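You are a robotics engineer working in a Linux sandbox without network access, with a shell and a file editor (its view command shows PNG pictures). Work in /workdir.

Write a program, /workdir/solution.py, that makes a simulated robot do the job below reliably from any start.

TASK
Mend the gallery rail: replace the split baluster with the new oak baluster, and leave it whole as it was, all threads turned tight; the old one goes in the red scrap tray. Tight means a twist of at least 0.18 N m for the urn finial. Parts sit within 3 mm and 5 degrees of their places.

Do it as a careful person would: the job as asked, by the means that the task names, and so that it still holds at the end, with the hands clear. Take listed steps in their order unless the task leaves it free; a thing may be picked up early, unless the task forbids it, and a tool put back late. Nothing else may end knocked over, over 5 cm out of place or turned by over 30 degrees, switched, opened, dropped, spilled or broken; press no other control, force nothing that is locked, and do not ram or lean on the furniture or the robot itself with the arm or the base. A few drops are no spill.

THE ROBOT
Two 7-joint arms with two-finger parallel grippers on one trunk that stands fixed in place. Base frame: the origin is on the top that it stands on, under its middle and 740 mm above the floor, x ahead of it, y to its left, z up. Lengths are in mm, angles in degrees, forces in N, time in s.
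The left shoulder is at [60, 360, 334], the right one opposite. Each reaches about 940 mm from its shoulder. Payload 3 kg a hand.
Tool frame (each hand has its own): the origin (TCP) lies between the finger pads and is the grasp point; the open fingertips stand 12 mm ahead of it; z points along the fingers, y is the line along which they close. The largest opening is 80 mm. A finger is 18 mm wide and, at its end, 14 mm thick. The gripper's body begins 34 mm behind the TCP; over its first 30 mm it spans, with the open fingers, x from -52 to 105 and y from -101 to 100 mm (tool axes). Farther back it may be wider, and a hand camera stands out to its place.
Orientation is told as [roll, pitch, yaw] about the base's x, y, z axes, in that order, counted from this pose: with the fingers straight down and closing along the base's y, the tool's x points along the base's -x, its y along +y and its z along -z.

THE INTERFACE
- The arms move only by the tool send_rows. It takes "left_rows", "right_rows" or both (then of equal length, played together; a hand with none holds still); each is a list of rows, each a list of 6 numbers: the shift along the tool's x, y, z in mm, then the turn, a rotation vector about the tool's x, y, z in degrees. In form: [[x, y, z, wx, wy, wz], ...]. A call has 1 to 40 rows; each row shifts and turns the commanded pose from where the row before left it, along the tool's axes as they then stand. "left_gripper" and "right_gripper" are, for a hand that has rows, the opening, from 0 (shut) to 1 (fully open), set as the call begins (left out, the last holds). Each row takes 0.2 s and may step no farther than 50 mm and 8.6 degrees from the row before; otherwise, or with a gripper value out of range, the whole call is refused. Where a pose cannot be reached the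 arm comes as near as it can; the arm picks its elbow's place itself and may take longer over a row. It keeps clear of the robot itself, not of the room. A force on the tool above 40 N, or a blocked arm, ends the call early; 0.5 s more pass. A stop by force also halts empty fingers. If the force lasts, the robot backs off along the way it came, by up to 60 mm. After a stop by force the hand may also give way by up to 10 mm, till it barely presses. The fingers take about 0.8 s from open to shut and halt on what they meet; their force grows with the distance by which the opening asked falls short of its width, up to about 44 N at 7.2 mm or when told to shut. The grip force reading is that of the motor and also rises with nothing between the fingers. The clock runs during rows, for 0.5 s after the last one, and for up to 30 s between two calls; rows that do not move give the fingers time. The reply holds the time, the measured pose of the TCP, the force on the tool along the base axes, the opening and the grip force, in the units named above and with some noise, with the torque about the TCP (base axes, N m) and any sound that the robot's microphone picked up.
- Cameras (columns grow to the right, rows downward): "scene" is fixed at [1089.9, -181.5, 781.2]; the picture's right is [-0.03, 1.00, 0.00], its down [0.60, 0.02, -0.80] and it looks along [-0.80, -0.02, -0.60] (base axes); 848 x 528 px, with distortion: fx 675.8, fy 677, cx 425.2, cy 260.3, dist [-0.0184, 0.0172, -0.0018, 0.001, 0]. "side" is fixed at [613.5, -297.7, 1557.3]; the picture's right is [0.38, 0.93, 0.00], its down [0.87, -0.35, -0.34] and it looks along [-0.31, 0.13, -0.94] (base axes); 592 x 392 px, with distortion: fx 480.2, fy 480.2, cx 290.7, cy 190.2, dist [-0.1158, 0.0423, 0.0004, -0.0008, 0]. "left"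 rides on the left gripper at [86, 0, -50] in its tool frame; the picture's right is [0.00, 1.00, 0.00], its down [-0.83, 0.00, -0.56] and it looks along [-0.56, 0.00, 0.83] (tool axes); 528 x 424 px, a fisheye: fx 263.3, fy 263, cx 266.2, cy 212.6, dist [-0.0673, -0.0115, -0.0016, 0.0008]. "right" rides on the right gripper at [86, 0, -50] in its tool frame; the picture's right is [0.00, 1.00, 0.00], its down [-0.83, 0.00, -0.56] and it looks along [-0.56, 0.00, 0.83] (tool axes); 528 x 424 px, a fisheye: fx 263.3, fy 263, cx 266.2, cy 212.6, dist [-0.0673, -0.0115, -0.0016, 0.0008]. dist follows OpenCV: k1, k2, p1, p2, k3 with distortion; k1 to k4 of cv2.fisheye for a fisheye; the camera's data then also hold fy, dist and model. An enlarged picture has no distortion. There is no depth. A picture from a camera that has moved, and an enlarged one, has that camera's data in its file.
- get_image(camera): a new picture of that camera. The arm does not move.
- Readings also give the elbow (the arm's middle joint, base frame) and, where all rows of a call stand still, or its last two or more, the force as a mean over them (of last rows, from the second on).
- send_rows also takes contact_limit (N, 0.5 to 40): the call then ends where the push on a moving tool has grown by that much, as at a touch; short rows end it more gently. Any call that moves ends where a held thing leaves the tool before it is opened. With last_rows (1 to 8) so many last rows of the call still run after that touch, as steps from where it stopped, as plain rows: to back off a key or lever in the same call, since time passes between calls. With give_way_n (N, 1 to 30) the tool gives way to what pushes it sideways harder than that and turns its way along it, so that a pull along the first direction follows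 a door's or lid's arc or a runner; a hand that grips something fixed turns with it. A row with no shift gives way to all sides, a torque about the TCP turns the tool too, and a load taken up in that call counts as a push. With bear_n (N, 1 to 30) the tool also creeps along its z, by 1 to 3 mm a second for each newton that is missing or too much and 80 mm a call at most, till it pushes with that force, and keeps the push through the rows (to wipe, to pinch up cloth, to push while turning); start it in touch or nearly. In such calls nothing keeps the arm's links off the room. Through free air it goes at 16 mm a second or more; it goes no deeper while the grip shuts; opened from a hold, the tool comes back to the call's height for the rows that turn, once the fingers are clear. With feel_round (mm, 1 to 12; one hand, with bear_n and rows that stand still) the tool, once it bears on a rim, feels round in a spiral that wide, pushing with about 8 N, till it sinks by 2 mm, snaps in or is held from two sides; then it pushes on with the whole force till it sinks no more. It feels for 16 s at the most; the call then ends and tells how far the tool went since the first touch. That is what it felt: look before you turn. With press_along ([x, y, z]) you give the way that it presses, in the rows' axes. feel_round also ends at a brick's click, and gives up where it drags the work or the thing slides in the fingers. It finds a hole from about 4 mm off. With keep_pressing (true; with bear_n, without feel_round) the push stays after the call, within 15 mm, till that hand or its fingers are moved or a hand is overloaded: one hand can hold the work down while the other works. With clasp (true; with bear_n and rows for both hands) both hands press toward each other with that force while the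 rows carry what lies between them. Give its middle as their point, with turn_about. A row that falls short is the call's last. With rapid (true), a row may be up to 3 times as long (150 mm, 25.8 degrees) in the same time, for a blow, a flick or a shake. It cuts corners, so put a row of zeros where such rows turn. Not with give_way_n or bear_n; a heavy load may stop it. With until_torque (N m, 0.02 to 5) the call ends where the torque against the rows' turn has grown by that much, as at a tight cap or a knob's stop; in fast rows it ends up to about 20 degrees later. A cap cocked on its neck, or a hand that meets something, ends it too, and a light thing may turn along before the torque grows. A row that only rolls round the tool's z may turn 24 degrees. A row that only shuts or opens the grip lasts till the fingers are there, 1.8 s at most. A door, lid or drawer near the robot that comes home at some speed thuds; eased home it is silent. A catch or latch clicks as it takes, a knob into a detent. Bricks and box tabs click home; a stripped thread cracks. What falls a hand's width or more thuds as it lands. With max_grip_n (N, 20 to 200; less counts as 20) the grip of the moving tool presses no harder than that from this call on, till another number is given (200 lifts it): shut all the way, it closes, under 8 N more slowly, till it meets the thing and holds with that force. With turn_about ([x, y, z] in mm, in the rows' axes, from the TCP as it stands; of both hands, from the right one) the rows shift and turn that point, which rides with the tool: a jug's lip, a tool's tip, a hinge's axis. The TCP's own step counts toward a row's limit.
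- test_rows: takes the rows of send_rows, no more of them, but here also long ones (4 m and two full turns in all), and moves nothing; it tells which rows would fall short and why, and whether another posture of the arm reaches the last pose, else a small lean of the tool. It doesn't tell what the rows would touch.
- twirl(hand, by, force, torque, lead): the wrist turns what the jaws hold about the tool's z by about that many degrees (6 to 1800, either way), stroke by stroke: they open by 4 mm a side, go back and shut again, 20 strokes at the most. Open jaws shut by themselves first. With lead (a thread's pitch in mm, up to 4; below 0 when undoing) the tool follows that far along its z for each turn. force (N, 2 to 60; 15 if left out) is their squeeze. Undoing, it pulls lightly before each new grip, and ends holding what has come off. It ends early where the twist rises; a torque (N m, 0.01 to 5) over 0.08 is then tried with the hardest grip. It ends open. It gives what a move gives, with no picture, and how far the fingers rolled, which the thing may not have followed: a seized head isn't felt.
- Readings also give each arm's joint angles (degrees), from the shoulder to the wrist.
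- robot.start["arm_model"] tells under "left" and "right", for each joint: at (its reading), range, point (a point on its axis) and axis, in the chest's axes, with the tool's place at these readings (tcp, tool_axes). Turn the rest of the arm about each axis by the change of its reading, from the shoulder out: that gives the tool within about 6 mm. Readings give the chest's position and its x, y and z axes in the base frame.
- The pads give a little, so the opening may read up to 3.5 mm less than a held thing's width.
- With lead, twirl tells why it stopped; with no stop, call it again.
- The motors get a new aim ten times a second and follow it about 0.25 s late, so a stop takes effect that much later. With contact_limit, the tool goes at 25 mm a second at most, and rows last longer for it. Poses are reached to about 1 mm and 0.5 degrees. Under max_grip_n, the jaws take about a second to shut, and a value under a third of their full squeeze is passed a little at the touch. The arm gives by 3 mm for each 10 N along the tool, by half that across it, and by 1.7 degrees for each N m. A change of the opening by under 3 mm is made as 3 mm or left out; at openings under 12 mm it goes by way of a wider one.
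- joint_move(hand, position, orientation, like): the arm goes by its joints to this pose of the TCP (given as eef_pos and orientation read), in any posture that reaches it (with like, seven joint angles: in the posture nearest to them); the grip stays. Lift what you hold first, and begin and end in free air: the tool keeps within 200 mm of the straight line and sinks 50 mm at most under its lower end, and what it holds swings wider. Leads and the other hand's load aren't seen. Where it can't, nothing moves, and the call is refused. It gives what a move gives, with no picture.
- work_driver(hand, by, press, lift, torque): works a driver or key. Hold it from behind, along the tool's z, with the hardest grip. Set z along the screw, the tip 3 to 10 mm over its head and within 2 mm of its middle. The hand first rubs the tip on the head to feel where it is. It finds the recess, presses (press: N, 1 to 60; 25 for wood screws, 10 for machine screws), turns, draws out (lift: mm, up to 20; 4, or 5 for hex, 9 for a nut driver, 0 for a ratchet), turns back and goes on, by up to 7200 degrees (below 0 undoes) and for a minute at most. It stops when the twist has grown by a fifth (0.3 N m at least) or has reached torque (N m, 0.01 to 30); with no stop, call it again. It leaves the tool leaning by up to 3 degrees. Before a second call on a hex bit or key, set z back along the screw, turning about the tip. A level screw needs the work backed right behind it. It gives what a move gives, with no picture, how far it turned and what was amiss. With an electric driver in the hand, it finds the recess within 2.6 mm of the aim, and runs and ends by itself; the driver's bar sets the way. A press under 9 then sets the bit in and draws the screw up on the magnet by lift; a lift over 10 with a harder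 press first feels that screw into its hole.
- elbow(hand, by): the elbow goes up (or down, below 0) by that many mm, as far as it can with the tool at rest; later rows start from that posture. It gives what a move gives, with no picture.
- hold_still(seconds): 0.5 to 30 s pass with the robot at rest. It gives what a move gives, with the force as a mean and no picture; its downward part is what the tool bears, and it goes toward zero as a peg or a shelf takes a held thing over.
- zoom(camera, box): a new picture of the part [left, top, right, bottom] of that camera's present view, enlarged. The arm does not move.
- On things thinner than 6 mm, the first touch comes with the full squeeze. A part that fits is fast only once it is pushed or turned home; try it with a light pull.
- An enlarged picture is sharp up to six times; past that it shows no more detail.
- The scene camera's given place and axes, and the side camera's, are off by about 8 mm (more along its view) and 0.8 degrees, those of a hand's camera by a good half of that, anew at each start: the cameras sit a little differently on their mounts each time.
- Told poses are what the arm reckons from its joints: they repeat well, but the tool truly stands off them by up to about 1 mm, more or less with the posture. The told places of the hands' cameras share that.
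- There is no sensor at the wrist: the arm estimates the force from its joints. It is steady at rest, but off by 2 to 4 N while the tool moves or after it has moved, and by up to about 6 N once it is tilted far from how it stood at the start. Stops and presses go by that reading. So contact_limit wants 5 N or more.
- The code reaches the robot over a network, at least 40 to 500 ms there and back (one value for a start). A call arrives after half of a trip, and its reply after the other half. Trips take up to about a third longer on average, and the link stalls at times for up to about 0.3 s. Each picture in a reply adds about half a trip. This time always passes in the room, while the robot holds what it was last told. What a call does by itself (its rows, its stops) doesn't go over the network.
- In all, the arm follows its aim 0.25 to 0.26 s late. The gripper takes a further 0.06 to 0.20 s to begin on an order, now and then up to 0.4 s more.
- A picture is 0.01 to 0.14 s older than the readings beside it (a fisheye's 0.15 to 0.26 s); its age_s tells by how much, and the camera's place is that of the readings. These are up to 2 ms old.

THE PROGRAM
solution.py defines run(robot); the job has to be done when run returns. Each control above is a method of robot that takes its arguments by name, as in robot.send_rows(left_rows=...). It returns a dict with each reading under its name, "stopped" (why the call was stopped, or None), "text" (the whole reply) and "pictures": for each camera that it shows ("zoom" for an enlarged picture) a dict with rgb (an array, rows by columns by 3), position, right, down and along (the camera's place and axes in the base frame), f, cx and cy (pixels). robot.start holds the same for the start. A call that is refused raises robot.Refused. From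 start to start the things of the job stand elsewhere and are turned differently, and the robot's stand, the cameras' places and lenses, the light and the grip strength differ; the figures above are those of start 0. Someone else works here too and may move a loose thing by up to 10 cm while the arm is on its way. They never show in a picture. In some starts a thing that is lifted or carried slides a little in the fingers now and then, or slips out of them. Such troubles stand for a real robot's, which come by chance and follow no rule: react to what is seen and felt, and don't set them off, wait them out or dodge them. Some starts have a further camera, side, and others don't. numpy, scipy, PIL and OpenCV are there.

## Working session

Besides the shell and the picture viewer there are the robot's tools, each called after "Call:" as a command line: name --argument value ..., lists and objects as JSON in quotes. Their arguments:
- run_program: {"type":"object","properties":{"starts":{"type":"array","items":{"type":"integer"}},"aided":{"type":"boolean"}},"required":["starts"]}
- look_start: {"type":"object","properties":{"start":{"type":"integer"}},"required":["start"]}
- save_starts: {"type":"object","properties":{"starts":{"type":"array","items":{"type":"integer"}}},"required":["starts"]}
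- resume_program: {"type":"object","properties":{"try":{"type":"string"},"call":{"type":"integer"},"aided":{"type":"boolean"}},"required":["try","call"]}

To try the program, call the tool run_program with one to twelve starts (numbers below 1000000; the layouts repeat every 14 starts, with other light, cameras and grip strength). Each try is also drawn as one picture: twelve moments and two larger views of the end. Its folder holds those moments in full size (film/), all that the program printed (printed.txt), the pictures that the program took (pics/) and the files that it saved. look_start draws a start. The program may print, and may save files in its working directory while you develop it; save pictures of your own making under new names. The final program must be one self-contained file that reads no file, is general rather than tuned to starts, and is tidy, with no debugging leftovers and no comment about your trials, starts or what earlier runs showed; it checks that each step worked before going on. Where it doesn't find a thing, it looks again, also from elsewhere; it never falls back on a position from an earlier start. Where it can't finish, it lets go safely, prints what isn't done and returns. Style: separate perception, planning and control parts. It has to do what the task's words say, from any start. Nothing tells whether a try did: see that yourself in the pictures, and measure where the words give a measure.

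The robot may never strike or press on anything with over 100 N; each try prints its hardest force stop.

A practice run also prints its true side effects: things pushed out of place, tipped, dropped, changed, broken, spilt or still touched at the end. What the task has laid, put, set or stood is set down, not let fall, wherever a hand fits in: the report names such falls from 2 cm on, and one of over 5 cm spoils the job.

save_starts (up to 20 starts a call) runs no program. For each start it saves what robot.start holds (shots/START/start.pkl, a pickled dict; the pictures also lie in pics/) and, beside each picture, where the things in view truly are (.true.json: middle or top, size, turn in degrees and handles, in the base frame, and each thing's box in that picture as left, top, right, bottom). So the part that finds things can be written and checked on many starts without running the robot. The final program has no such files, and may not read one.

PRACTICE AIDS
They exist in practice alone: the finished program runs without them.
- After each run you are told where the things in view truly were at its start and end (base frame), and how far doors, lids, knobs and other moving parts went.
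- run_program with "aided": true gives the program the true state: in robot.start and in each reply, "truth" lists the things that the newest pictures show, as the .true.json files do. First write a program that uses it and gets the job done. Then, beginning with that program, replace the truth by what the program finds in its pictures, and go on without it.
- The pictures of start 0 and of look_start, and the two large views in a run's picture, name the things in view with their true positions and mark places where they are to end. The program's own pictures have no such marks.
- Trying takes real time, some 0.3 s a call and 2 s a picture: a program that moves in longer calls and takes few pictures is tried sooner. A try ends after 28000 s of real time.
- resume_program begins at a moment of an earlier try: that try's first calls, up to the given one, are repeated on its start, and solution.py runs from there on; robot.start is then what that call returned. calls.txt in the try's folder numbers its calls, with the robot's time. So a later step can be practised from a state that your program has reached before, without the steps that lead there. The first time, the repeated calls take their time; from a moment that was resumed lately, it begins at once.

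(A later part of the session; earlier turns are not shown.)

```bash
cd /workdir && cat src/30_arm.py && cat dev/cam.py dev/base.py dev/mont.py dev/log.sh
```

```text
# =============================================================================
# Planning: the robot's shape and free ways for it
# =============================================================================

FULL_OPENING = 80.0
HAND_BODY = Boxes.spanning((-22, 22, -101, 101, -60, -34), (-32, 32, -101, 101, -112, -60),
                           (-52, -20, -20, 20, -80, -40), (66, 106, -20, 20, -76, -33),
                           (30, 80, -8, 8, -108, -58))
MAST = (np.array([[-15 - 0.2 * (z - 100), 0, z] for z in range(100, 900, 30)]
                 + [[x, 0, 75] for x in (-70, -25, 15, 45)] + [[0, 0, 15]], float),
        np.array([26.0] * 27 + [36] * 4 + [55]))
FIXED_SPHERES = 3     # an arm's first spheres never move
TRUNK_SPHERES = 11    # foot, shoulder and upper arm, which its own wrist can meet
WRIST_SPHERES = 20    # the spheres from here on belong to the wrist


def hand_boxes(opening):
    y = opening / 2
    fingers = [(-9.5, 9.5, side * (y + inner), side * (y + outer), z0, z1)
               for side in (-1, 1)
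               for inner, outer, z0, z1 in ((0, 15, -6, 12.5), (3, 26, -34, -6))]
    return HAND_BODY + Boxes.spanning(*fingers)


class Arm:
    """Kinematics and collision spheres of one arm, for many postures at once."""

    def __init__(self, model, chest):
        self.home = np.array(model["at"])
        self.low, self.high = np.array(model["range"]).T
        self.points = apply(chest, model["point"])
        self.axes = unit(np.array(model["axis"]) @ chest[:3, :3].T)
        self.cross = np.array([np.cross(np.eye(3), axis) for axis in self.axes])
        self.tool = chest @ pose(model["tcp"], Rotation.from_matrix(np.transpose(model["tool_axes"])).as_matrix())
        self.foot = self.points[0] * [1, 1, 0]
        self.mirror = -np.sign(self.foot[1])
        self.q = self.home.copy()
        self.opening = FULL_OPENING
        self.load = Boxes()

    def chain(self, q):
        """Points and axes of the joints, and the tool's pose."""
        angle = np.radians(np.atleast_2d(q) - self.home)[..., None, None]
        R, t = np.tile(np.eye(3), (len(angle), 1, 1)), 0.0
        points, axes = [], []
        for i, K in enumerate(self.cross):
            points.append(R @ self.points[i] + t)
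            axes.append(R @ self.axes[i])
            R = R @ (np.eye(3) + np.sin(angle[:, i]) * K + (1 - np.cos(angle[:, i])) * (K @ K))
            t = points[-1] - R @ self.points[i]
        T = np.tile(np.eye(4), (len(angle), 1, 1))
        T[:, :3, :3], T[:, :3, 3] = R, t
        return np.stack(points, 1), np.stack(axes, 1), T @ self.tool

    def tool_at(self, q):
        return self.chain(q)[2]

    def solve(self, T, seeds, rounds=40):
        """Postures for the tool pose T, each by least motion from its seed, and which of them reach it."""
        q = np.array(seeds, float, ndmin=2)
        for _ in range(rounds):
            points, axes, tool = self.chain(q)
            spin = Rotation.from_matrix(T[:3, :3] @ tool[:, :3, :3].transpose(0, 2, 1)).as_rotvec()
            error = np.c_[(T[:3, 3] - tool[:, :3, 3]) / 300, spin]
            size = np.linalg.norm(error, axis=1)
            if size.max() < 1e-4:
                break
            J = np.concatenate([np.cross(axes, tool[:, None, :3, 3] - points) / 300, axes], 2)
            H = J.transpose(0, 2, 1) @ J + (1e-5 + 0.05 * size ** 2)[:, None, None] * np.eye(6)
            q = np.clip(q + np.degrees(J @ np.linalg.solve(H, error[..., None]))[..., 0], self.low, self.high)
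        return q, size < 1e-3

    def spheres(self, q):
        """Centres and radii of spheres that cover the links, and the tool's pose."""
        points, axes, tool = self.chain(q)
        S, E, W = points[:, 1], points[:, 3], points[:, 4]
        a2, a4, a6 = (self.mirror * axes[:, i] for i in (1, 3, 5))
        upper = unit(points[:, 2] - S)
        fore = axes[:, 4] * np.sign((axes[:, 4] * (W - E)).sum(1))[:, None]
        tcp, z = tool[:, :3, 3], tool[:, :3, 2]
        cover = [(S - Z * 305, 88), (S - Z * 230, 65), (S - Z * 170, 58),
                 (S - Z * 115 - a2 * 15, 58), (S - Z * 60 - a2 * 40, 58), (S - a2 * 72, 58), (S, 60),
                 (S + a2 * 72, 58), (S + upper * 60 + a2 * 40, 58), (S + upper * 115 + a2 * 15, 58),
                 (S + upper * 170, 58), (S + upper * 225, 58), ((S + upper * 225 + E) / 2 - a4 * 25, 58),
                 (E - a4 * 52, 57), (E, 57), (E + a4 * 52, 57), ((E + W - fore * 300) / 2 + a4 * 20, 58),
                 (W - fore * 285, 58), (W - fore * 230, 58), (W - fore * 175 + a6 * 45, 45),
                 (W - fore * 130 + a6 * 75, 36), (W - fore * 85 + a6 * 85, 36), (W - fore * 40 + a6 * 80, 42),
                 (W + a6 * 75, 50), (W + a6 * 15, 52), ((W + tcp - z * 207) / 2, 52)]
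        cover += [(tcp - z * back, 48) for back in (270, 240, 205, 170, 135)]
        return np.stack([c for c, _ in cover], 1), np.array([r for _, r in cover], float), tool

    def hull(self, q):
        """Spheres round the whole arm and its hand in one posture."""
        centres, radii, tool = self.spheres(q)
        hand = [(0, y, -72) for y in (-75, -25, 25, 75)] + [(80, 0, -60), (0, -35, -10), (0, 35, -10)]
        return np.r_[centres[0], apply(tool[0], hand)], np.r_[radii, [56] * 4, [38] * 3]

    def rest_posture(self, towards):
        """Hand high, the shoulder square to a point and the upper arm leaning away from it."""
        bearing = np.clip(heading(towards - self.foot), -125, 125)
        return np.array([bearing * self.axes[0, 2], -28, 0, 62, 0, 110, -45.0])


Reach = namedtuple("Reach", "arm q score")
LINK_MARGIN = 8.0
TRAVEL_MARGIN = 18.0
JOINT_MARGIN = 2.5


class Planner:
    """Finds postures and ways that keep clear of the robot and of what stands on the table."""

    def __init__(self, arms, scene):
        self.arms, self.scene = arms, scene
        self.random = np.random.default_rng(0)

    def other(self, arm):
        return next(a for a in self.arms.values() if a is not arm)

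    def rest_posture(self, arm):
        return arm.rest_posture(self.scene.nearest_work(arm.foot))

    def hand_gap(self, poses, boxes, skip=()):
        """Free room between boxes that ride on the tool and the things on the table."""
        return boxes.gap(np.asarray(poses), self.scene.obstacles(skip))

    def gaps(self, arm, q, boxes, skip=(), other_rests=False):
        """Free room round the links, and round the hand, in each posture."""
        centres, radii, tool = arm.spheres(q)
        other = self.other(arm)
        fixed, fixed_radii = (np.concatenate(pair) for pair in zip(
            MAST, other.hull(self.rest_posture(other) if other_rests else other.q)))
        moving, r = centres[:, FIXED_SPHERES:], radii[FIXED_SPHERES:]
        trunk, trunk_radii = centres[:, :TRUNK_SPHERES], radii[:TRUNK_SPHERES]
        wrist, wrist_radii = centres[:, WRIST_SPHERES:], radii[WRIST_SPHERES:]
        square = (moving ** 2).sum(-1)[..., None] + (fixed ** 2).sum(-1) - 2 * moving @ fixed.T
        link = np.minimum.reduce([
            (np.sqrt(np.maximum(square, 0)) - r[:, None] - fixed_radii).min((1, 2)),
            (np.linalg.norm(wrist[:, :, None] - trunk[:, None], axis=-1)
             - wrist_radii[:, None] - trunk_radii).min((1, 2)),
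            (wrist[..., 2] - wrist_radii).min(1)])
        solids = self.scene.obstacles(skip)
        if len(solids.half):
            link = np.minimum(link, (solids.distance(wrist[:, 2:]) - wrist_radii[2:, None]).min((1, 2)))
        near = np.concatenate([centres[:, :WRIST_SPHERES], np.broadcast_to(fixed, (len(tool),) + fixed.shape)], 1)
        near = (near - tool[:, None, :3, 3]) @ tool[:, :3, :3]
        room = boxes.distance(near) - np.r_[radii[:WRIST_SPHERES], fixed_radii][:, None]
        return np.minimum(link, room.min((1, 2))), boxes.gap(tool, solids)

    def reach(self, arm, path, opening, skip=(), margin=4.0, seeds=None):
        """The best posture at path[0] from which the tool can follow the path on straight lines."""
        boxes = hand_boxes(opening)
        steps = [path[0]] + [T for a, b in zip(path, path[1:]) for T in interpolate(a, b, 45, 15)]
        hand_room = self.hand_gap(steps, boxes, skip).min()
        if hand_room < margin or np.linalg.norm(path[0][:3, 3] - arm.points[1]) > 950:
            return None
        if seeds is None:
            seeds = self.random.uniform([-120, -70, -90, 60, -120, 0, -200], [120, 70, 90, 170, 120, 150, 110], (70, 7))
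            seeds[:, 0] = seeds[:, 0] / 2 + heading(path[0][:3, 3] - arm.foot) * arm.axes[0, 2]
            seeds = np.r_[[arm.q], np.clip(seeds, arm.low, arm.high)]
        q, reached = arm.solve(steps[0], seeds)
        track = q[reached][:, None]
        for T in steps[1:]:
            if len(track):
                q, reached = arm.solve(T, track[:, -1], 8)
                reached &= np.abs(q - track[:, -1]).max(1) < 30
                track = np.concatenate([track, q[:, None]], 1)[reached]
        slack = np.minimum(track - arm.low, arm.high - track).min((1, 2), initial=99)
        track, slack = track[slack > JOINT_MARGIN], slack[slack > JOINT_MARGIN]
        if not len(track):
            return None
        room = self.gaps(arm, track.reshape(-1, 7), boxes, skip, True)[0].reshape(len(track), -1).min(1)
        elbow = arm.chain(track[:, -1])[0][:, 3, 2]
        score = (np.minimum(room, 45) / 45 + np.minimum(slack, 15) / 15 + min(hand_room, 20) / 20
                 + np.minimum(elbow, 600) / 200 - np.abs(track[:, 0] - arm.q).mean(1) / 150 - 3)
        score[(room < LINK_MARGIN) | (elbow < 400)] = -np.inf
        best = np.argmax(score)
        return Reach(arm, track[best, 0], score[best]) if np.isfinite(score[best]) else None

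    def route(self, arm, goal):
        """Postures between which the arm can move straight by its joints, the last being the goal."""
        boxes = hand_boxes(arm.opening) + arm.load
        carrying = len(arm.load.half) > 0

        def measures(q):
            link, hand = self.gaps(arm, q, boxes)
            points, _, tool = arm.chain(q)
            rows = [link, np.minimum(hand, boxes.lowest(tool)), points[:, 3, 2], self.scene.within_room(tool[:, :3, 3])]
            if carrying:
                rows += [self.scene.table.depth(tool[:, :3, 3]), -tool[:, 2, 2] * 100, -tool[:, 2, 3]]
            return np.transpose(rows)

        ends = measures(np.array([arm.q, goal])).min(0)
        wanted = np.array([TRAVEL_MARGIN, TRAVEL_MARGIN, 450, 0, 40, 85, -380][:len(ends)])
        least = np.minimum(wanted, ends - np.array([1, 1, 30, 20, 10, 12, 40][:len(ends)]))

        def free(a, b):
            count = int(np.abs(b - a).max() / 2) + 2
            return (measures(np.linspace(a, b, count)) >= least).all()

        way = [arm.q, goal] if free(arm.q, goal) else self.search(arm, goal, free)
        for _ in range(40 if len(way) > 2 else 0):
            i, j = np.sort(self.random.choice(len(way) - 1, 2, replace=len(way) < 3))
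            a, b = (way[k] + self.random.uniform() * (way[k + 1] - way[k]) for k in (i, j))
            if i < j and free(a, b):
                way = way[:i + 1] + [a, b] + way[j + 1:]
        short = [way[0]]
        while len(way) > 1:
            way = way[next((j for j in range(len(way) - 1, 1, -1) if free(way[0], way[j])), 1):]
            short.append(way[0])
        return short[1:]

    def search(self, arm, goal, free):
        """Grows a tree of free moves from each end until the two meet."""
        trees = [([arm.q], [None]), ([goal], [None])]

        def grow(tree, target):
            nodes, parents = tree
            index = int(np.argmin(np.linalg.norm(np.array(nodes) - target, axis=1)))
            for _ in range(8):
                gap = np.linalg.norm(target - nodes[index])
                step = nodes[index] + (target - nodes[index]) * min(1, 20 / max(gap, 1e-9))
                if not free(nodes[index], step):
                    break
                nodes.append(step)
                parents.append(index)
                index = len(nodes) - 1
                if gap <= 20:
                    return index, True
            return index, False

        def branch(tree, index):
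            return [] if index is None else branch(tree, tree[1][index]) + [tree[0][index]]

        for attempt in range(2500):
            this, that = trees[attempt % 2], trees[1 - attempt % 2]
            middle = arm.q + (goal - arm.q) * self.random.uniform()
            target = np.clip(middle + self.random.normal(0, 15 + attempt / 25, 7), arm.low + 2, arm.high - 2)
            tip, _ = grow(this, target)
            joint, met = grow(that, this[0][tip])
            if met:
                way = branch(this, tip) + branch(that, joint)[-2::-1]
                return way[::-1] if attempt % 2 else way
        raise Trouble("no free way for the arm")
import numpy as np, cv2, json, pickle
from PIL import Image
def load_pic(path):
    d=json.load(open(path.replace('.png','.json')))
    d={k:(np.array(v) if isinstance(v,list) else v) for k,v in d.items()}
    d['rgb']=np.array(Image.open(path).convert('RGB'))
    return d
def proj(p,P):
    P=np.asarray(P,float)
    R=np.array([p['right'],p['down'],p['along']])
    c=(P-p['position'])@R.T
    x,y,z=c[...,0],c[...,1],c[...,2]
    m=p.get('model'); fy=p.get('fy',p['f'])
    if m=='fisheye':
        r=np.hypot(x,y); th=np.arctan2(r,z); k=p['dist']; t2=th*th
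        td=th*(1+t2*(k[0]+t2*(k[1]+t2*(k[2]+t2*k[3]))))
        s=td/np.maximum(r,1e-9); u,v=x*s,y*s; ok=th<1.35
    else:
        ok=z>1; z=np.maximum(z,1); u,v=x/z,y/z
        if m=='radial':
            k1,k2,p1,p2,k3=p['dist']; r2=u*u+v*v; ok&=r2<2; f=1+r2*(k1+r2*(k2+r2*k3))
            u,v=u*f+2*p1*u*v+p2*(r2+2*u*u), v*f+p1*(r2+2*v*v)+2*p2*u*v
    return np.stack([u*p['f']+p['cx'],v*fy+p['cy']],-1),ok
def ortho(p,z=0,x0=-600,x1=900,y0=-750,y1=750,s=3):
    xs=np.arange(x1,x0,-s); ys=np.arange(y1,y0,-s)
    X,Y=np.meshgrid(xs,ys,indexing='ij')
    uv,ok=proj(p,np.stack([X,Y,np.full(X.shape,z)],-1))
    uv[~ok]=-100
    return cv2.remap(p['rgb'],uv[...,0].astype('f4'),uv[...,1].astype('f4'),cv2.INTER_LINEAR)
def rect(p,O,U,V,ur,vr,s=8,grid=10):
    us=np.arange(ur[0],ur[1],1/s); vs=np.arange(vr[1],vr[0],-1/s)
    A,B=np.meshgrid(us,vs)
    uv,ok=proj(p,np.array(O)+A[...,None]*np.array(U)+B[...,None]*np.array(V)); uv[~ok]=-99
    o=cv2.remap(p['rgb'],uv[...,0].astype('f4'),uv[...,1].astype('f4'),cv2.INTER_CUBIC)
    o=(255*(o/255.)**.7).astype('u1')
    for u in range(int(np.ceil(ur[0]/grid))*grid,int(ur[1]),grid):
        x=int(round((u-ur[0])*s)); o[::4,x]=(0,255,255); cv2.putText(o,str(u),(x+2,12),0,.4,(255,255,0))
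    for v in range(int(np.ceil((vr[0]+.5)/grid))*grid,int(vr[1]),grid):
        y=int(round((vr[1]-v)*s)); o[y,::4]=(0,255,255); cv2.putText(o,str(v),(2,y-2),0,.4,(255,255,0))
    return o
import numpy as np, cv2, time, pickle
from scipy.spatial.transform import Rotation as Rot
R0=np.diag([-1.,1.,-1.])
def rpy2R(o): return Rot.from_euler('xyz',o,degrees=True).as_matrix()@R0
def R2rpy(R): return Rot.from_matrix(R@R0.T).as_euler('xyz',degrees=True)
def down(yaw): return rpy2R([0,0,yaw])
def rv(v): return Rot.from_rotvec(v,degrees=True).as_matrix()
def logR(R): return Rot.from_matrix(R).as_rotvec(degrees=True)
class B:
    def __init__(s,robot):
        s.r=robot; s.last=robot.start; s.n=0
    def call(s,name,quiet=False,**kw):
        t=time.time()
        r=getattr(s.r,name)(**kw); s.n+=1
        if 'left_eef_pos' in r and 'right_eef_pos' in r: s.last=r
        else: s.last={**s.last,**r}
        if not quiet:
            k={a:b for a,b in kw.items() if 'rows' not in a}
            h=kw.get('hand') or ('left' if 'left_rows' in kw else 'right')
            print(f'#{s.n}',name,k,f'[{time.time()-t:.1f}s]',list(r.get('pictures',{})),'STOP' if r['stopped'] else '',r['stopped'] or '')
            if h+'_eef_pos' in r:
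                print('    t',r['time_s'],'p',r[h+'_eef_pos'],'o',r[h+'_orientation'],'F',r[h+'_contact_force'],'M',r[h+'_moment'],'w',r[h+'_gripper_width'],r[h+'_grip_force'],'q',r[h+'_joint angles'])
            extra=[l for l in r['text'].split('\n') if not l.startswith(('left_','right_','time_s','chest'))]
            if extra: print('    >>',' | '.join(extra))
        return r
    def pose(s,h): return np.array(s.last[h+'_eef_pos']),rpy2R(s.last[h+'_orientation'])
    def rows(s,p0,Ra,p1,Rb,step=30,turn=7):
        w=logR(Ra.T@Rb); d=np.array(p1)-p0
        n=max(1,int(np.ceil(max(np.linalg.norm(d)/step,np.linalg.norm(w)/turn))))
        out=[];R=Ra
        for i in range(n):
            out.append([float(x) for x in (*(R.T@d/n),*(w/n))]); R=R@rv(w/n)
        return out
    def go(s,h,p,R=None,step=30,turn=7,grip=None,still=0,**kw):
        p0,Ra=s.pose(h); R=Ra if R is None else R
        rows=s.rows(p0,Ra,p,R,step,turn)+[[0]*6]*still
        if grip is not None: kw[h+'_gripper']=grip
        for i in range(0,len(rows),40):
            r=s.call('send_rows',**{h+'_rows':rows[i:i+40]},**kw)
            if r['stopped']: break
        return r
    def grip(s,h,g,**kw): return s.call('send_rows',**{h+'_rows':[[0]*6],h+'_gripper':g},**kw)
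def truth(r,name): return [t for t in r['truth'] if t['name']==name]
def show(r):
    if 'truth' in r: print('   TRUTH',' '.join(f"{t['name'][:7]}{[int(v) for v in t['centre']]}/{t['yaw']:.0f}/{t['tilt']:.0f}".replace(' ','') for t in r['truth'] if 'centre' in t))
def proj(p,P):
    P=np.asarray(P,float)
    R=np.array([p['right'],p['down'],p['along']])
    c=(P-p['position'])@R.T
    x,y,z=c[...,0],c[...,1],c[...,2]
    m=p.get('model'); fy=p.get('fy',p['f'])
    if m=='fisheye':
        r=np.hypot(x,y); th=np.arctan2(r,z); k=p['dist']; t2=th*th
        td=th*(1+t2*(k[0]+t2*(k[1]+t2*(k[2]+t2*k[3]))))
        s=td/np.maximum(r,1e-9); u,v=x*s,y*s
    else:
        u,v=x/z,y/z
    return np.stack([u*p['f']+p['cx'],v*fy+p['cy']],-1)
def zoomat(b,h,P,half=44):
    p,R=b.pose(h)
    cam=dict(position=p+R@[86,0,-50],right=R@[0,1,0],down=R@[-.8267,0,-.5626],along=R@[-.5626,0,.8267],f=263.3,cx=266.2,cy=212.6,model='fisheye',dist=[-0.0673, -0.0115, -0.0016, 0.0008])
    u,v=proj(cam,P); u=int(np.clip(u,half,528-half)); v=int(np.clip(v,half,424-half))
    return b.call('zoom',camera=h,box=[u-half,v-half,u+half,v+half])
import sys, numpy as np
from PIL import Image, ImageDraw
def mont(ims, cols, out, labels=None):
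    ims=[Image.open(i).convert('RGB') if isinstance(i,str) else (Image.fromarray(i) if isinstance(i,np.ndarray) else i) for i in ims]
    w=max(i.width for i in ims); h=max(i.height for i in ims)
    rows=(len(ims)+cols-1)//cols
    M=Image.new('RGB',(w*cols,h*rows))
    for k,i in enumerate(ims):
        M.paste(i,((k%cols)*w,(k//cols)*h))
        if labels: ImageDraw.Draw(M).text(((k%cols)*w+3,(k//cols)*h+3),str(labels[k]),fill=(255,255,0))
    M.save(out)
if __name__=='__main__':
    mont(sys.argv[3:],int(sys.argv[1]),sys.argv[2],[s[-28:] for s in sys.argv[3:]])
#!/bin/bash
grep -v "joints allow\|times; it has\|>> taken" /workdir/runs/$1*/printed.txt | cut -c1-${2:-220}
```

```bash
cd /workdir && cat solution.py; ls runs/*/pics | grep png | tr '\n' ' '; cat shots/7/pics/000_right.true.json | head -c 3000; cat runs/007_start7/calls.txt | cut -c1-160 | tail -60
```

```text
import numpy as np, cv2, time, pickle
from scipy.spatial.transform import Rotation as Rot
R0=np.diag([-1.,1.,-1.])
def rpy2R(o): return Rot.from_euler('xyz',o,degrees=True).as_matrix()@R0
def R2rpy(R): return Rot.from_matrix(R@R0.T).as_euler('xyz',degrees=True)
def down(yaw): return rpy2R([0,0,yaw])
def rv(v): return Rot.from_rotvec(v,degrees=True).as_matrix()
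def logR(R): return Rot.from_matrix(R).as_rotvec(degrees=True)
class B:
    def __init__(s,robot):
        s.r=robot; s.last=robot.start; s.n=0
    def call(s,name,quiet=False,**kw):
        t=time.time()
        r=getattr(s.r,name)(**kw); s.n+=1
        if 'left_eef_pos' in r and 'right_eef_pos' in r: s.last=r
        else: s.last={**s.last,**r}
        if not quiet:
            k={a:b for a,b in kw.items() if 'rows' not in a}
            h=kw.get('hand') or ('left' if 'left_rows' in kw else 'right')
            print(f'#{s.n}',name,k,f'[{time.time()-t:.1f}s]',list(r.get('pictures',{})),'STOP' if r['stopped'] else '',r['stopped'] or '')
            if h+'_eef_pos' in r:
                print('    t',r['time_s'],'p',r[h+'_eef_pos'],'o',r[h+'_orientation'],'F',r[h+'_contact_force'],'M',r[h+'_moment'],'w',r[h+'_gripper_width'],r[h+'_grip_force'],'q',r[h+'_joint angles'])
            extra=[l for l in r['text'].split('\n') if not l.startswith(('left_','right_','time_s','chest'))]
            if extra: print('    >>',' | '.join(extra))
        return r
    def pose(s,h): return np.array(s.last[h+'_eef_pos']),rpy2R(s.last[h+'_orientation'])
    def rows(s,p0,Ra,p1,Rb,step=30,turn=7):
        w=logR(Ra.T@Rb); d=np.array(p1)-p0
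        n=max(1,int(np.ceil(max(np.linalg.norm(d)/step,np.linalg.norm(w)/turn))))
        out=[];R=Ra
        for i in range(n):
            out.append([float(x) for x in (*(R.T@d/n),*(w/n))]); R=R@rv(w/n)
        return out
    def go(s,h,p,R=None,step=30,turn=7,grip=None,still=0,**kw):
        p0,Ra=s.pose(h); R=Ra if R is None else R
        rows=s.rows(p0,Ra,p,R,step,turn)+[[0]*6]*still
        if grip is not None: kw[h+'_gripper']=grip
        for i in range(0,len(rows),40):
            r=s.call('send_rows',**{h+'_rows':rows[i:i+40]},**kw)
            if r['stopped']: break
        return r
    def grip(s,h,g,**kw): return s.call('send_rows',**{h+'_rows':[[0]*6],h+'_gripper':g},**kw)
def truth(r,name): return [t for t in r['truth'] if t['name']==name]
def show(r):
    if 'truth' in r: print('   TRUTH',' '.join(f"{t['name'][:7]}{[int(v) for v in t['centre']]}/{t['yaw']:.0f}/{t['tilt']:.0f}".replace(' ','') for t in r['truth'] if 'centre' in t))
def proj(p,P):
    P=np.asarray(P,float)
    R=np.array([p['right'],p['down'],p['along']])
    c=(P-p['position'])@R.T
    x,y,z=c[...,0],c[...,1],c[...,2]
    m=p.get('model'); fy=p.get('fy',p['f'])
    if m=='fisheye':
        r=np.hypot(x,y); th=np.arctan2(r,z); k=p['dist']; t2=th*th
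        td=th*(1+t2*(k[0]+t2*(k[1]+t2*(k[2]+t2*k[3]))))
        s=td/np.maximum(r,1e-9); u,v=x*s,y*s
    else:
        u,v=x/z,y/z
    return np.stack([u*p['f']+p['cx'],v*fy+p['cy']],-1)
def zoomat(b,h,P,half=44):
    p,R=b.pose(h)
    cam=dict(position=p+R@[86,0,-50],right=R@[0,1,0],down=R@[-.8267,0,-.5626],along=R@[-.5626,0,.8267],f=263.3,cx=266.2,cy=212.6,model='fisheye',dist=[-0.0673, -0.0115, -0.0016, 0.0008])
    u,v=proj(cam,P); u=int(np.clip(u,half,528-half)); v=int(np.clip(v,half,424-half))
    return b.call('zoom',camera=h,box=[u-half,v-half,u+half,v+half])
import numpy as np
from scipy.spatial.transform import Rotation as Rot
def skew(a): return np.array([[0,-a[2],a[1]],[a[2],0,-a[0]],[-a[1],a[0],0.]])
class Kin:
    def __init__(s,m,chest=(0,0,334.)):
        s.at=np.array(m['at']); s.lim=np.array(m['range']); s.P=np.array(m['point'])+chest
        s.A=np.array(m['axis']); s.A/=np.linalg.norm(s.A,axis=1)[:,None]
        s.K=np.array([skew(a) for a in s.A]); s.K2=s.K@s.K
        s.tcp=np.array(m['tcp'])+chest; s.R=Rot.from_matrix(np.array(m['tool_axes']).T).as_matrix()
    def chain(s,q):
        q=np.atleast_2d(q); d=np.radians(q-s.at); n=len(q)
        R=np.broadcast_to(np.eye(3),(n,3,3)); t=np.zeros((n,3)); P=[];A=[]
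        for i in range(7):
            p=R@s.P[i]+t; P.append(p); A.append(R@s.A[i])
            R=R@(np.eye(3)+np.sin(d[:,i])[:,None,None]*s.K[i]+(1-np.cos(d[:,i]))[:,None,None]*s.K2[i])
            t=p-R@s.P[i]
        return np.stack(P,1),np.stack(A,1),R@s.tcp+t,R@s.R
    def ik(s,p,R,q,iters=40):
        q=np.array(np.atleast_2d(q),float)
        for _ in range(iters):
            P,A,pt,Rt=s.chain(q)
            e=np.concatenate([(p-pt)/300,Rot.from_matrix(R@Rt.transpose(0,2,1)).as_rotvec()],1)
            J=np.concatenate([np.cross(A,pt[:,None]-P)/300,A],2)
            n=np.linalg.norm(e,axis=1)
            if n.max()<1e-5: break
            H=J.transpose(0,2,1)@J+(1e-5+.05*n*n)[:,None,None]*np.eye(6)
            dq=np.degrees((J@np.linalg.solve(H,e[...,None]))[...,0])
            q=np.clip(q+dq,s.lim[:,0],s.lim[:,1])
        return q,n<1e-3
    def spheres(s,q):
        P,A,pt,Rt=s.chain(q)
        S,U,E,W=P[:,1],P[:,2],P[:,3],P[:,4]; z=Rt[:,:,2]
        up=(U-S)/316; m=-np.sign(s.P[0,1]); a2,a4,a6=m*A[:,1],m*A[:,3],m*A[:,5]
        fa=A[:,4]*np.sign(np.sum(A[:,4]*(W-E),1))[:,None]; Z=np.array([0,0,1.])
        L=[(S-Z*300,85),(S-Z*230,65),(S-Z*170,58),(S-Z*115-a2*15,58),(S-Z*60-a2*40,58),(S-a2*72,58),(S,58),(S+a2*72,58),
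           (S+up*60+a2*40,58),(S+up*115+a2*15,58),(S+up*170,58),(S+up*225,58),((S+up*225+E)/2-a4*25,58),(E-a4*52,57),(E+a4*52,57),(E,57),
           ((E+W-fa*300)/2+a4*20,58),(W-fa*285,58),(W-fa*230,58),(W-fa*175+a6*45,45),(W-fa*130+a6*75,36),(W-fa*85+a6*85,36),(W-fa*40+a6*80,42),
           (W+a6*75,50),(W+a6*15,52),((W+pt-z*207)/2,52),(pt-z*270,48),(pt-z*240,48),(pt-z*205,48),(pt-z*165,48),(pt-z*125,48)]
        return np.stack([a for a,_ in L],1),np.array([r for _,r in L],float)
def run(robot):
    b=B(robot); d=robot.start
    K={h:Kin(d['arm_model'][h]) for h in('left','right')}
    h='left'; k=K[h]
    def jm(q):
        _,_,p,R=k.chain(q); q0=np.array(b.last[h+'_joint angles']); t0=b.last['time_s']
        try: b.call('joint_move',quiet=True,hand=h,position=[float(x) for x in p[0]],orientation=[float(x) for x in R2rpy(R[0])],like=[float(x) for x in q])
        except robot.Refused as e: print('REFUSED',e)
        q1=np.array(b.last[h+'_joint angles']); p1,R1=b.pose(h)
        print('dq',(q-q0).round(),'err',(q1-q).round(1),'dt',round(b.last['time_s']-t0,1),(p1-p[0]).round(1),logR(R1@R[0].T).round(1),b.last['stopped'],[l for l in b.last['text'].split('\n') if not l.startswith(('left_','right_','time_s','chest'))])
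    np.set_printoptions(suppress=True,linewidth=200)
    rng=np.random.default_rng(1)
    q=k.at.copy()
    for t,(p,yaw) in enumerate([([530,394,443],0)]*4+[([400,250,400],60),([400,250,400],-100),([300,100,420],100),([450,450,330],0),([440,450,330],0),([440,450,330],150)]):
        Q,ok=k.ik(np.array(p,float),down(yaw),q+rng.normal(0,25,(30,7)))
        Q=Q[ok]; E=k.chain(Q)[0][:,3,2]; Q=Q[E>560]
        q=Q[0]; jm(q)
    tgt=np.array([420,300,330.]); R=down(30)
    for rep in range(3):
        for i in range(5):
            p0,Ra=b.pose(h); b.call('send_rows',quiet=True,left_rows=b.rows(p0,Ra,tgt,R)+[[0]*6]*(rep==2)); p1,R1=b.pose(h)
            print((p1-tgt).round(1),logR(R1@R.T).round(2),b.last['left_contact_force'],b.last.get('left_mean force'))
        pic=b.call('zoom',quiet=True,camera=h,box=[200,200,300,300])['pictures']['zoom']
        print('cam',R1.T@(pic['position']-p1),R1.T@pic['along'],R1.T@pic['right'])
        for i in range(4):
            b.call('send_rows',quiet=True,left_rows=[[0,0,1,0,0,0]]*3); p1,R1=b.pose(h)
            print('  down',(p1-tgt).round(1),logR(R1@R.T).round(2),b.last['left_contact_force'])
        tgt=tgt+[-50,-60,10]; R=down(30+40*rep)
    r=robot.test_rows(left_rows=[[0,0,50,0,0,0],[0,0,0,0,0,200],[900,0,0,0,0,0]]); print(r)
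    r=robot.test_rows(left_rows=[[0,0,50,0,0,0]]); print(r)
000_left.png 000_right.png 000_scene.png 000_side.png 001_zoom.png 002_zoom.png 003_zoom.png 004_zoom.png 005_zoom.png 006_zoom.png 007_zoom.png 008_zoom.png 000_left.png 000_right.png 000_scene.png 000_side.png 006_left.png 007_zoom.png 009_zoom.png 011_zoom.png 014_zoom.png 017_zoom.png 020_zoom.png 022_zoom.png 025_zoom.png 031_zoom.png 036_left.png 042_scene.png 054_left.png 058_left.png 059_zoom.png 060_zoom.png 062_left.png 063_zoom.png 064_zoom.png 073_left.png 075_left.png 076_zoom.png 077_zoom.png 078_zoom.png 079_zoom.png 083_left.png 084_zoom.png 085_zoom.png 087_left.png 088_zoom.png 089_zoom.png 096_left.png 097_zoom.png 098_zoom.png 099_zoom.png 101_zoom.png 106_scene.png 110_zoom.png 111_zoom.png 112_zoom.png 113_zoom.png 114_zoom.png 115_zoom.png 116_zoom.png 118_zoom.png 119_zoom.png 120_zoom.png 121_zoom.png 122_zoom.png 124_zoom.png 000_left.png 000_right.png 000_scene.png 000_side.png 020_zoom.png 032_zoom.png 044_zoom.png {"time_s": 0.0, "things": [{"name": "gallery base rail", "centre": [258.0, 57.0, 95.0], "size": [400.0, 68.0, 189.0], "yaw": 47.0, "tilt": 0, "foot_top_z": [0.0, 189.0], "box": [287, -53, 461, 77]}, {"name": "oak baluster", "centre": [182.0, -25.0, 90.0], "size": [22.0, 22.0, 142.0], "yaw": 47.0, "tilt": 0, "foot_top_z": [19.0, 161.0], "box": [316, -50, 331, -44]}, {"name": "oak baluster", "centre": [220.0, 16.0, 90.0], "size": [22.0, 22.0, 142.0], "yaw": 47.0, "tilt": 0, "foot_top_z": [19.0, 161.0], "box": [329, -48, 370, -24]}, {"name": "oak baluster", "centre": [258.0, 57.0, 90.0], "size": [22.0, 22.0, 142.0], "yaw": 47.0, "tilt": 0, "foot_top_z": [19.0, 161.0], "box": [345, -42, 403, -1]}, {"name": "oak baluster", "centre": [451.0, 34.0, 11.0], "size": [22.0, 22.0, 142.0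], "yaw": 58.0, "tilt": 90, "foot_top_z": [0.0, 22.0], "box": [323, 25, 390, 93]}, {"name": "oak baluster", "centre": [335.0, 139.0, 90.0], "size": [22.0, 22.0, 142.0], "yaw": 47.0, "tilt": 0, "foot_top_z": [19.0, 161.0], "box": [389, 1, 440, 41]}, {"name": "mortised sub rail", "centre": [258.0, 57.0, 157.0], "size": [380.0, 40.0, 14.0], "yaw": 47.0, "tilt": 0, "foot_top_z": [150.0, 164.0], "box": [371, -38, 457, 60]}, {"name": "molded top rail", "centre": [258.0, 57.0, 173.0], "size": [394.0, 51.0, 18.0], "yaw": 47.0, "tilt": 0, "foot_top_z": [164.0, 182.0], "box": [376, -36, 485, 80]}, {"name": "urn finial", "centre": [144.0, -66.0, 209.0], "size": [34.0, 34.0, 55.0], "yaw": 47.0, "tilt": 0, "foot_top_z": [182.0, 237.0]}, {"name": "urn finial", "centre": [373.0, 180.0, 209.0], "size": [34.0, 34.0, 55.0], "yaw": 47.0, "tilt": 0, "foot_top_z": [182.0, 237.0], "box": [444, 21, 495, 75]}, {"name": "split baluster", "centre": [297.0, 98.0, 90.0], "size": [22.0, 22.0, 142.0], "yaw": 47.0, "tilt": 0, "foot_top_z": [19.0, 161.0], "box": [367, -22, 424, 20]}, {"name": "red scrap tray", "top": [559.0, 247.0, 4.0], "size": [110.0, 170.0], "yaw": 45.0}]}49 457.8 s get_image
50 458.1 s zoom
51 458.3 s zoom
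52 459.2 s send_rows
53 461.1 s send_rows
54 462.2 s send_rows
55 464.1 s send_rows
56 466.2 s send_rows
57 468.5 s send_rows
58 469.7 s send_rows
59 471.0 s send_rows
60 471.1 s get_image
61 473.1 s send_rows
62 473.2 s get_image
63 473.6 s zoom
64 473.8 s zoom
65 474.1 s zoom
66 474.3 s zoom
67 476.1 s send_rows
68 477.5 s send_rows
69 477.7 s get_image
70 477.9 s zoom
71 478.2 s zoom
72 481.9 s send_rows
73 482.1 s get_image
74 482.3 s zoom
75 482.6 s zoom
76 484.2 s send_rows
77 485.9 s send_rows
78 487.2 s send_rows
79 488.3 s send_rows
80 489.9 s send_rows
81 493.2 s send_rows
82 493.4 s get_image
83 493.6 s zoom
84 493.8 s zoom
85 494.1 s zoom
86 497.4 s send_rows
87 497.6 s zoom
88 499.5 s send_rows
89 500.7 s send_rows
90 503.8 s send_rows
91 508.4 s joint_move
92 510.2 s send_rows
93 510.4 s zoom
94 510.7 s zoom
95 510.9 s zoom
96 511.1 s zoom
97 511.4 s zoom
98 511.6 s zoom
99 511.9 s zoom
100 515.8 s send_rows
101 515.9 s zoom
102 516.1 s zoom
103 516.4 s zoom
104 516.6 s zoom
105 516.9 s zoom
106 518.1 s send_rows
107 518.2 s zoom
108 519.1 s send_rows
```

View /workdir/start0/pics/000_scene.png

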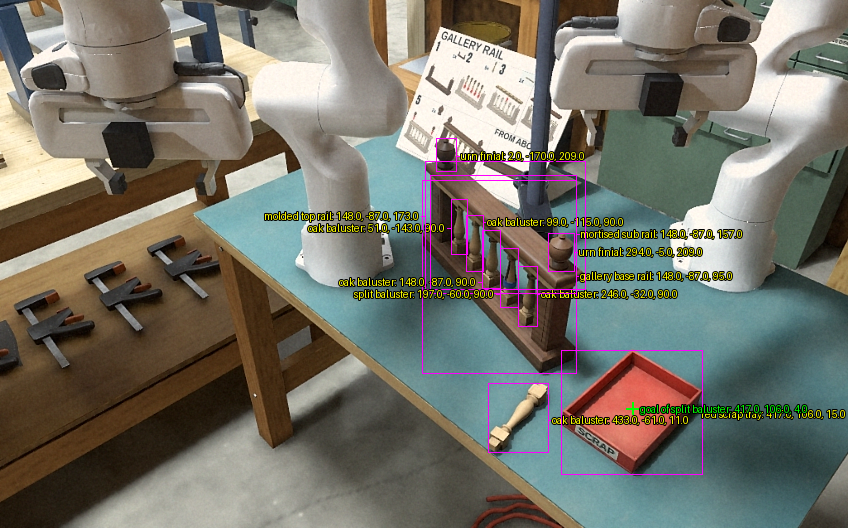

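```bash
cd /workdir && for r in runs/*; do echo $r; ls $r/pics | grep png | tr '\n' ' '; echo; done; cd runs/007_start7/pics && python3 /workdir/dev/mont.py 4 /workdir/dev/view/a.png 058_left.png 062_left.png 073_left.png 075_left.png 083_left.png 087_left.png 096_left.png 097_zoom.png 110_zoom.png 111_zoom.png 118_zoom.png 124_zoom.png
```

```text
runs/002_start9
000_left.png 000_right.png 000_scene.png 000_side.png 001_zoom.png 002_zoom.png 003_zoom.png 004_zoom.png 005_zoom.png 006_zoom.png 007_zoom.png 008_zoom.png 
runs/003_start7
000_left.png 000_right.png 000_scene.png 000_side.png 006_left.png 007_zoom.png 009_zoom.png 011_zoom.png 014_zoom.png 017_zoom.png 020_zoom.png 
runs/004_start7
022_zoom.png 025_zoom.png 031_zoom.png 036_left.png 042_scene.png 
runs/005_start7
054_left.png 058_left.png 059_zoom.png 060_zoom.png 062_left.png 063_zoom.png 064_zoom.png 073_left.png 075_left.png 076_zoom.png 077_zoom.png 078_zoom.png 079_zoom.png 083_left.png 084_zoom.png 085_zoom.png 087_left.png 088_zoom.png 089_zoom.png 096_left.png 097_zoom.png 098_zoom.png 099_zoom.png 101_zoom.png 106_scene.png 
runs/007_start7
110_zoom.png 111_zoom.png 112_zoom.png 113_zoom.png 114_zoom.png 115_zoom.png 116_zoom.png 118_zoom.png 119_zoom.png 120_zoom.png 121_zoom.png 122_zoom.png 124_zoom.png 
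runs/008_start7
000_left.png 000_right.png 000_scene.png 000_side.png 020_zoom.png 032_zoom.png 044_zoom.png Traceback (most recent call last):
  File "/workdir/dev/mont.py", line 13, in <module>
    mont(sys.argv[3:],int(sys.argv[1]),sys.argv[2],[s[-28:] for s in sys.argv[3:]])
    ~~~~^^^^^^^^^^^^^^^^^^^^^^^^^^^^^^^^^^^^^^^^^^^^^^^^^^^^^^^^^^^^^^^^^^^^^^^^^^^
  File "/workdir/dev/mont.py", line 4, in mont
    ims=[Image.open(i).convert('RGB') if isinstance(i,str) else (Image.fromarray(i) if isinstance(i,np.ndarray) else i) for i in ims]
         ~~~~~~~~~~^^^
    fp = builtins.open(filename, "rb")
FileNotFoundError: [Errno 2] No such file or directory: '058_left.png'
```

```bash
cd /workdir/runs/005_start7/pics && python3 /workdir/dev/mont.py 4 /workdir/dev/view/a.png 054_left.png 058_left.png 059_zoom.png 062_left.png 073_left.png 075_left.png 076_zoom.png 077_zoom.png 087_left.png 088_zoom.png 096_left.png 098_zoom.png; cd ../../007_start7/pics;  python3 /workdir/dev/mont.py 4 /workdir/dev/view/b.png 11[0-8]_zoom.png 119_zoom.png 120_zoom.png 122_zoom.png 124_zoom.png; cd ../../003_start7/pics; python3 /workdir/dev/mont.py 4 /workdir/dev/view/c.png 006_left.png 0[01]?_zoom.png 020_zoom.png ../../004_start7/pics/0[23]*.png
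```

```text
(no output)
```

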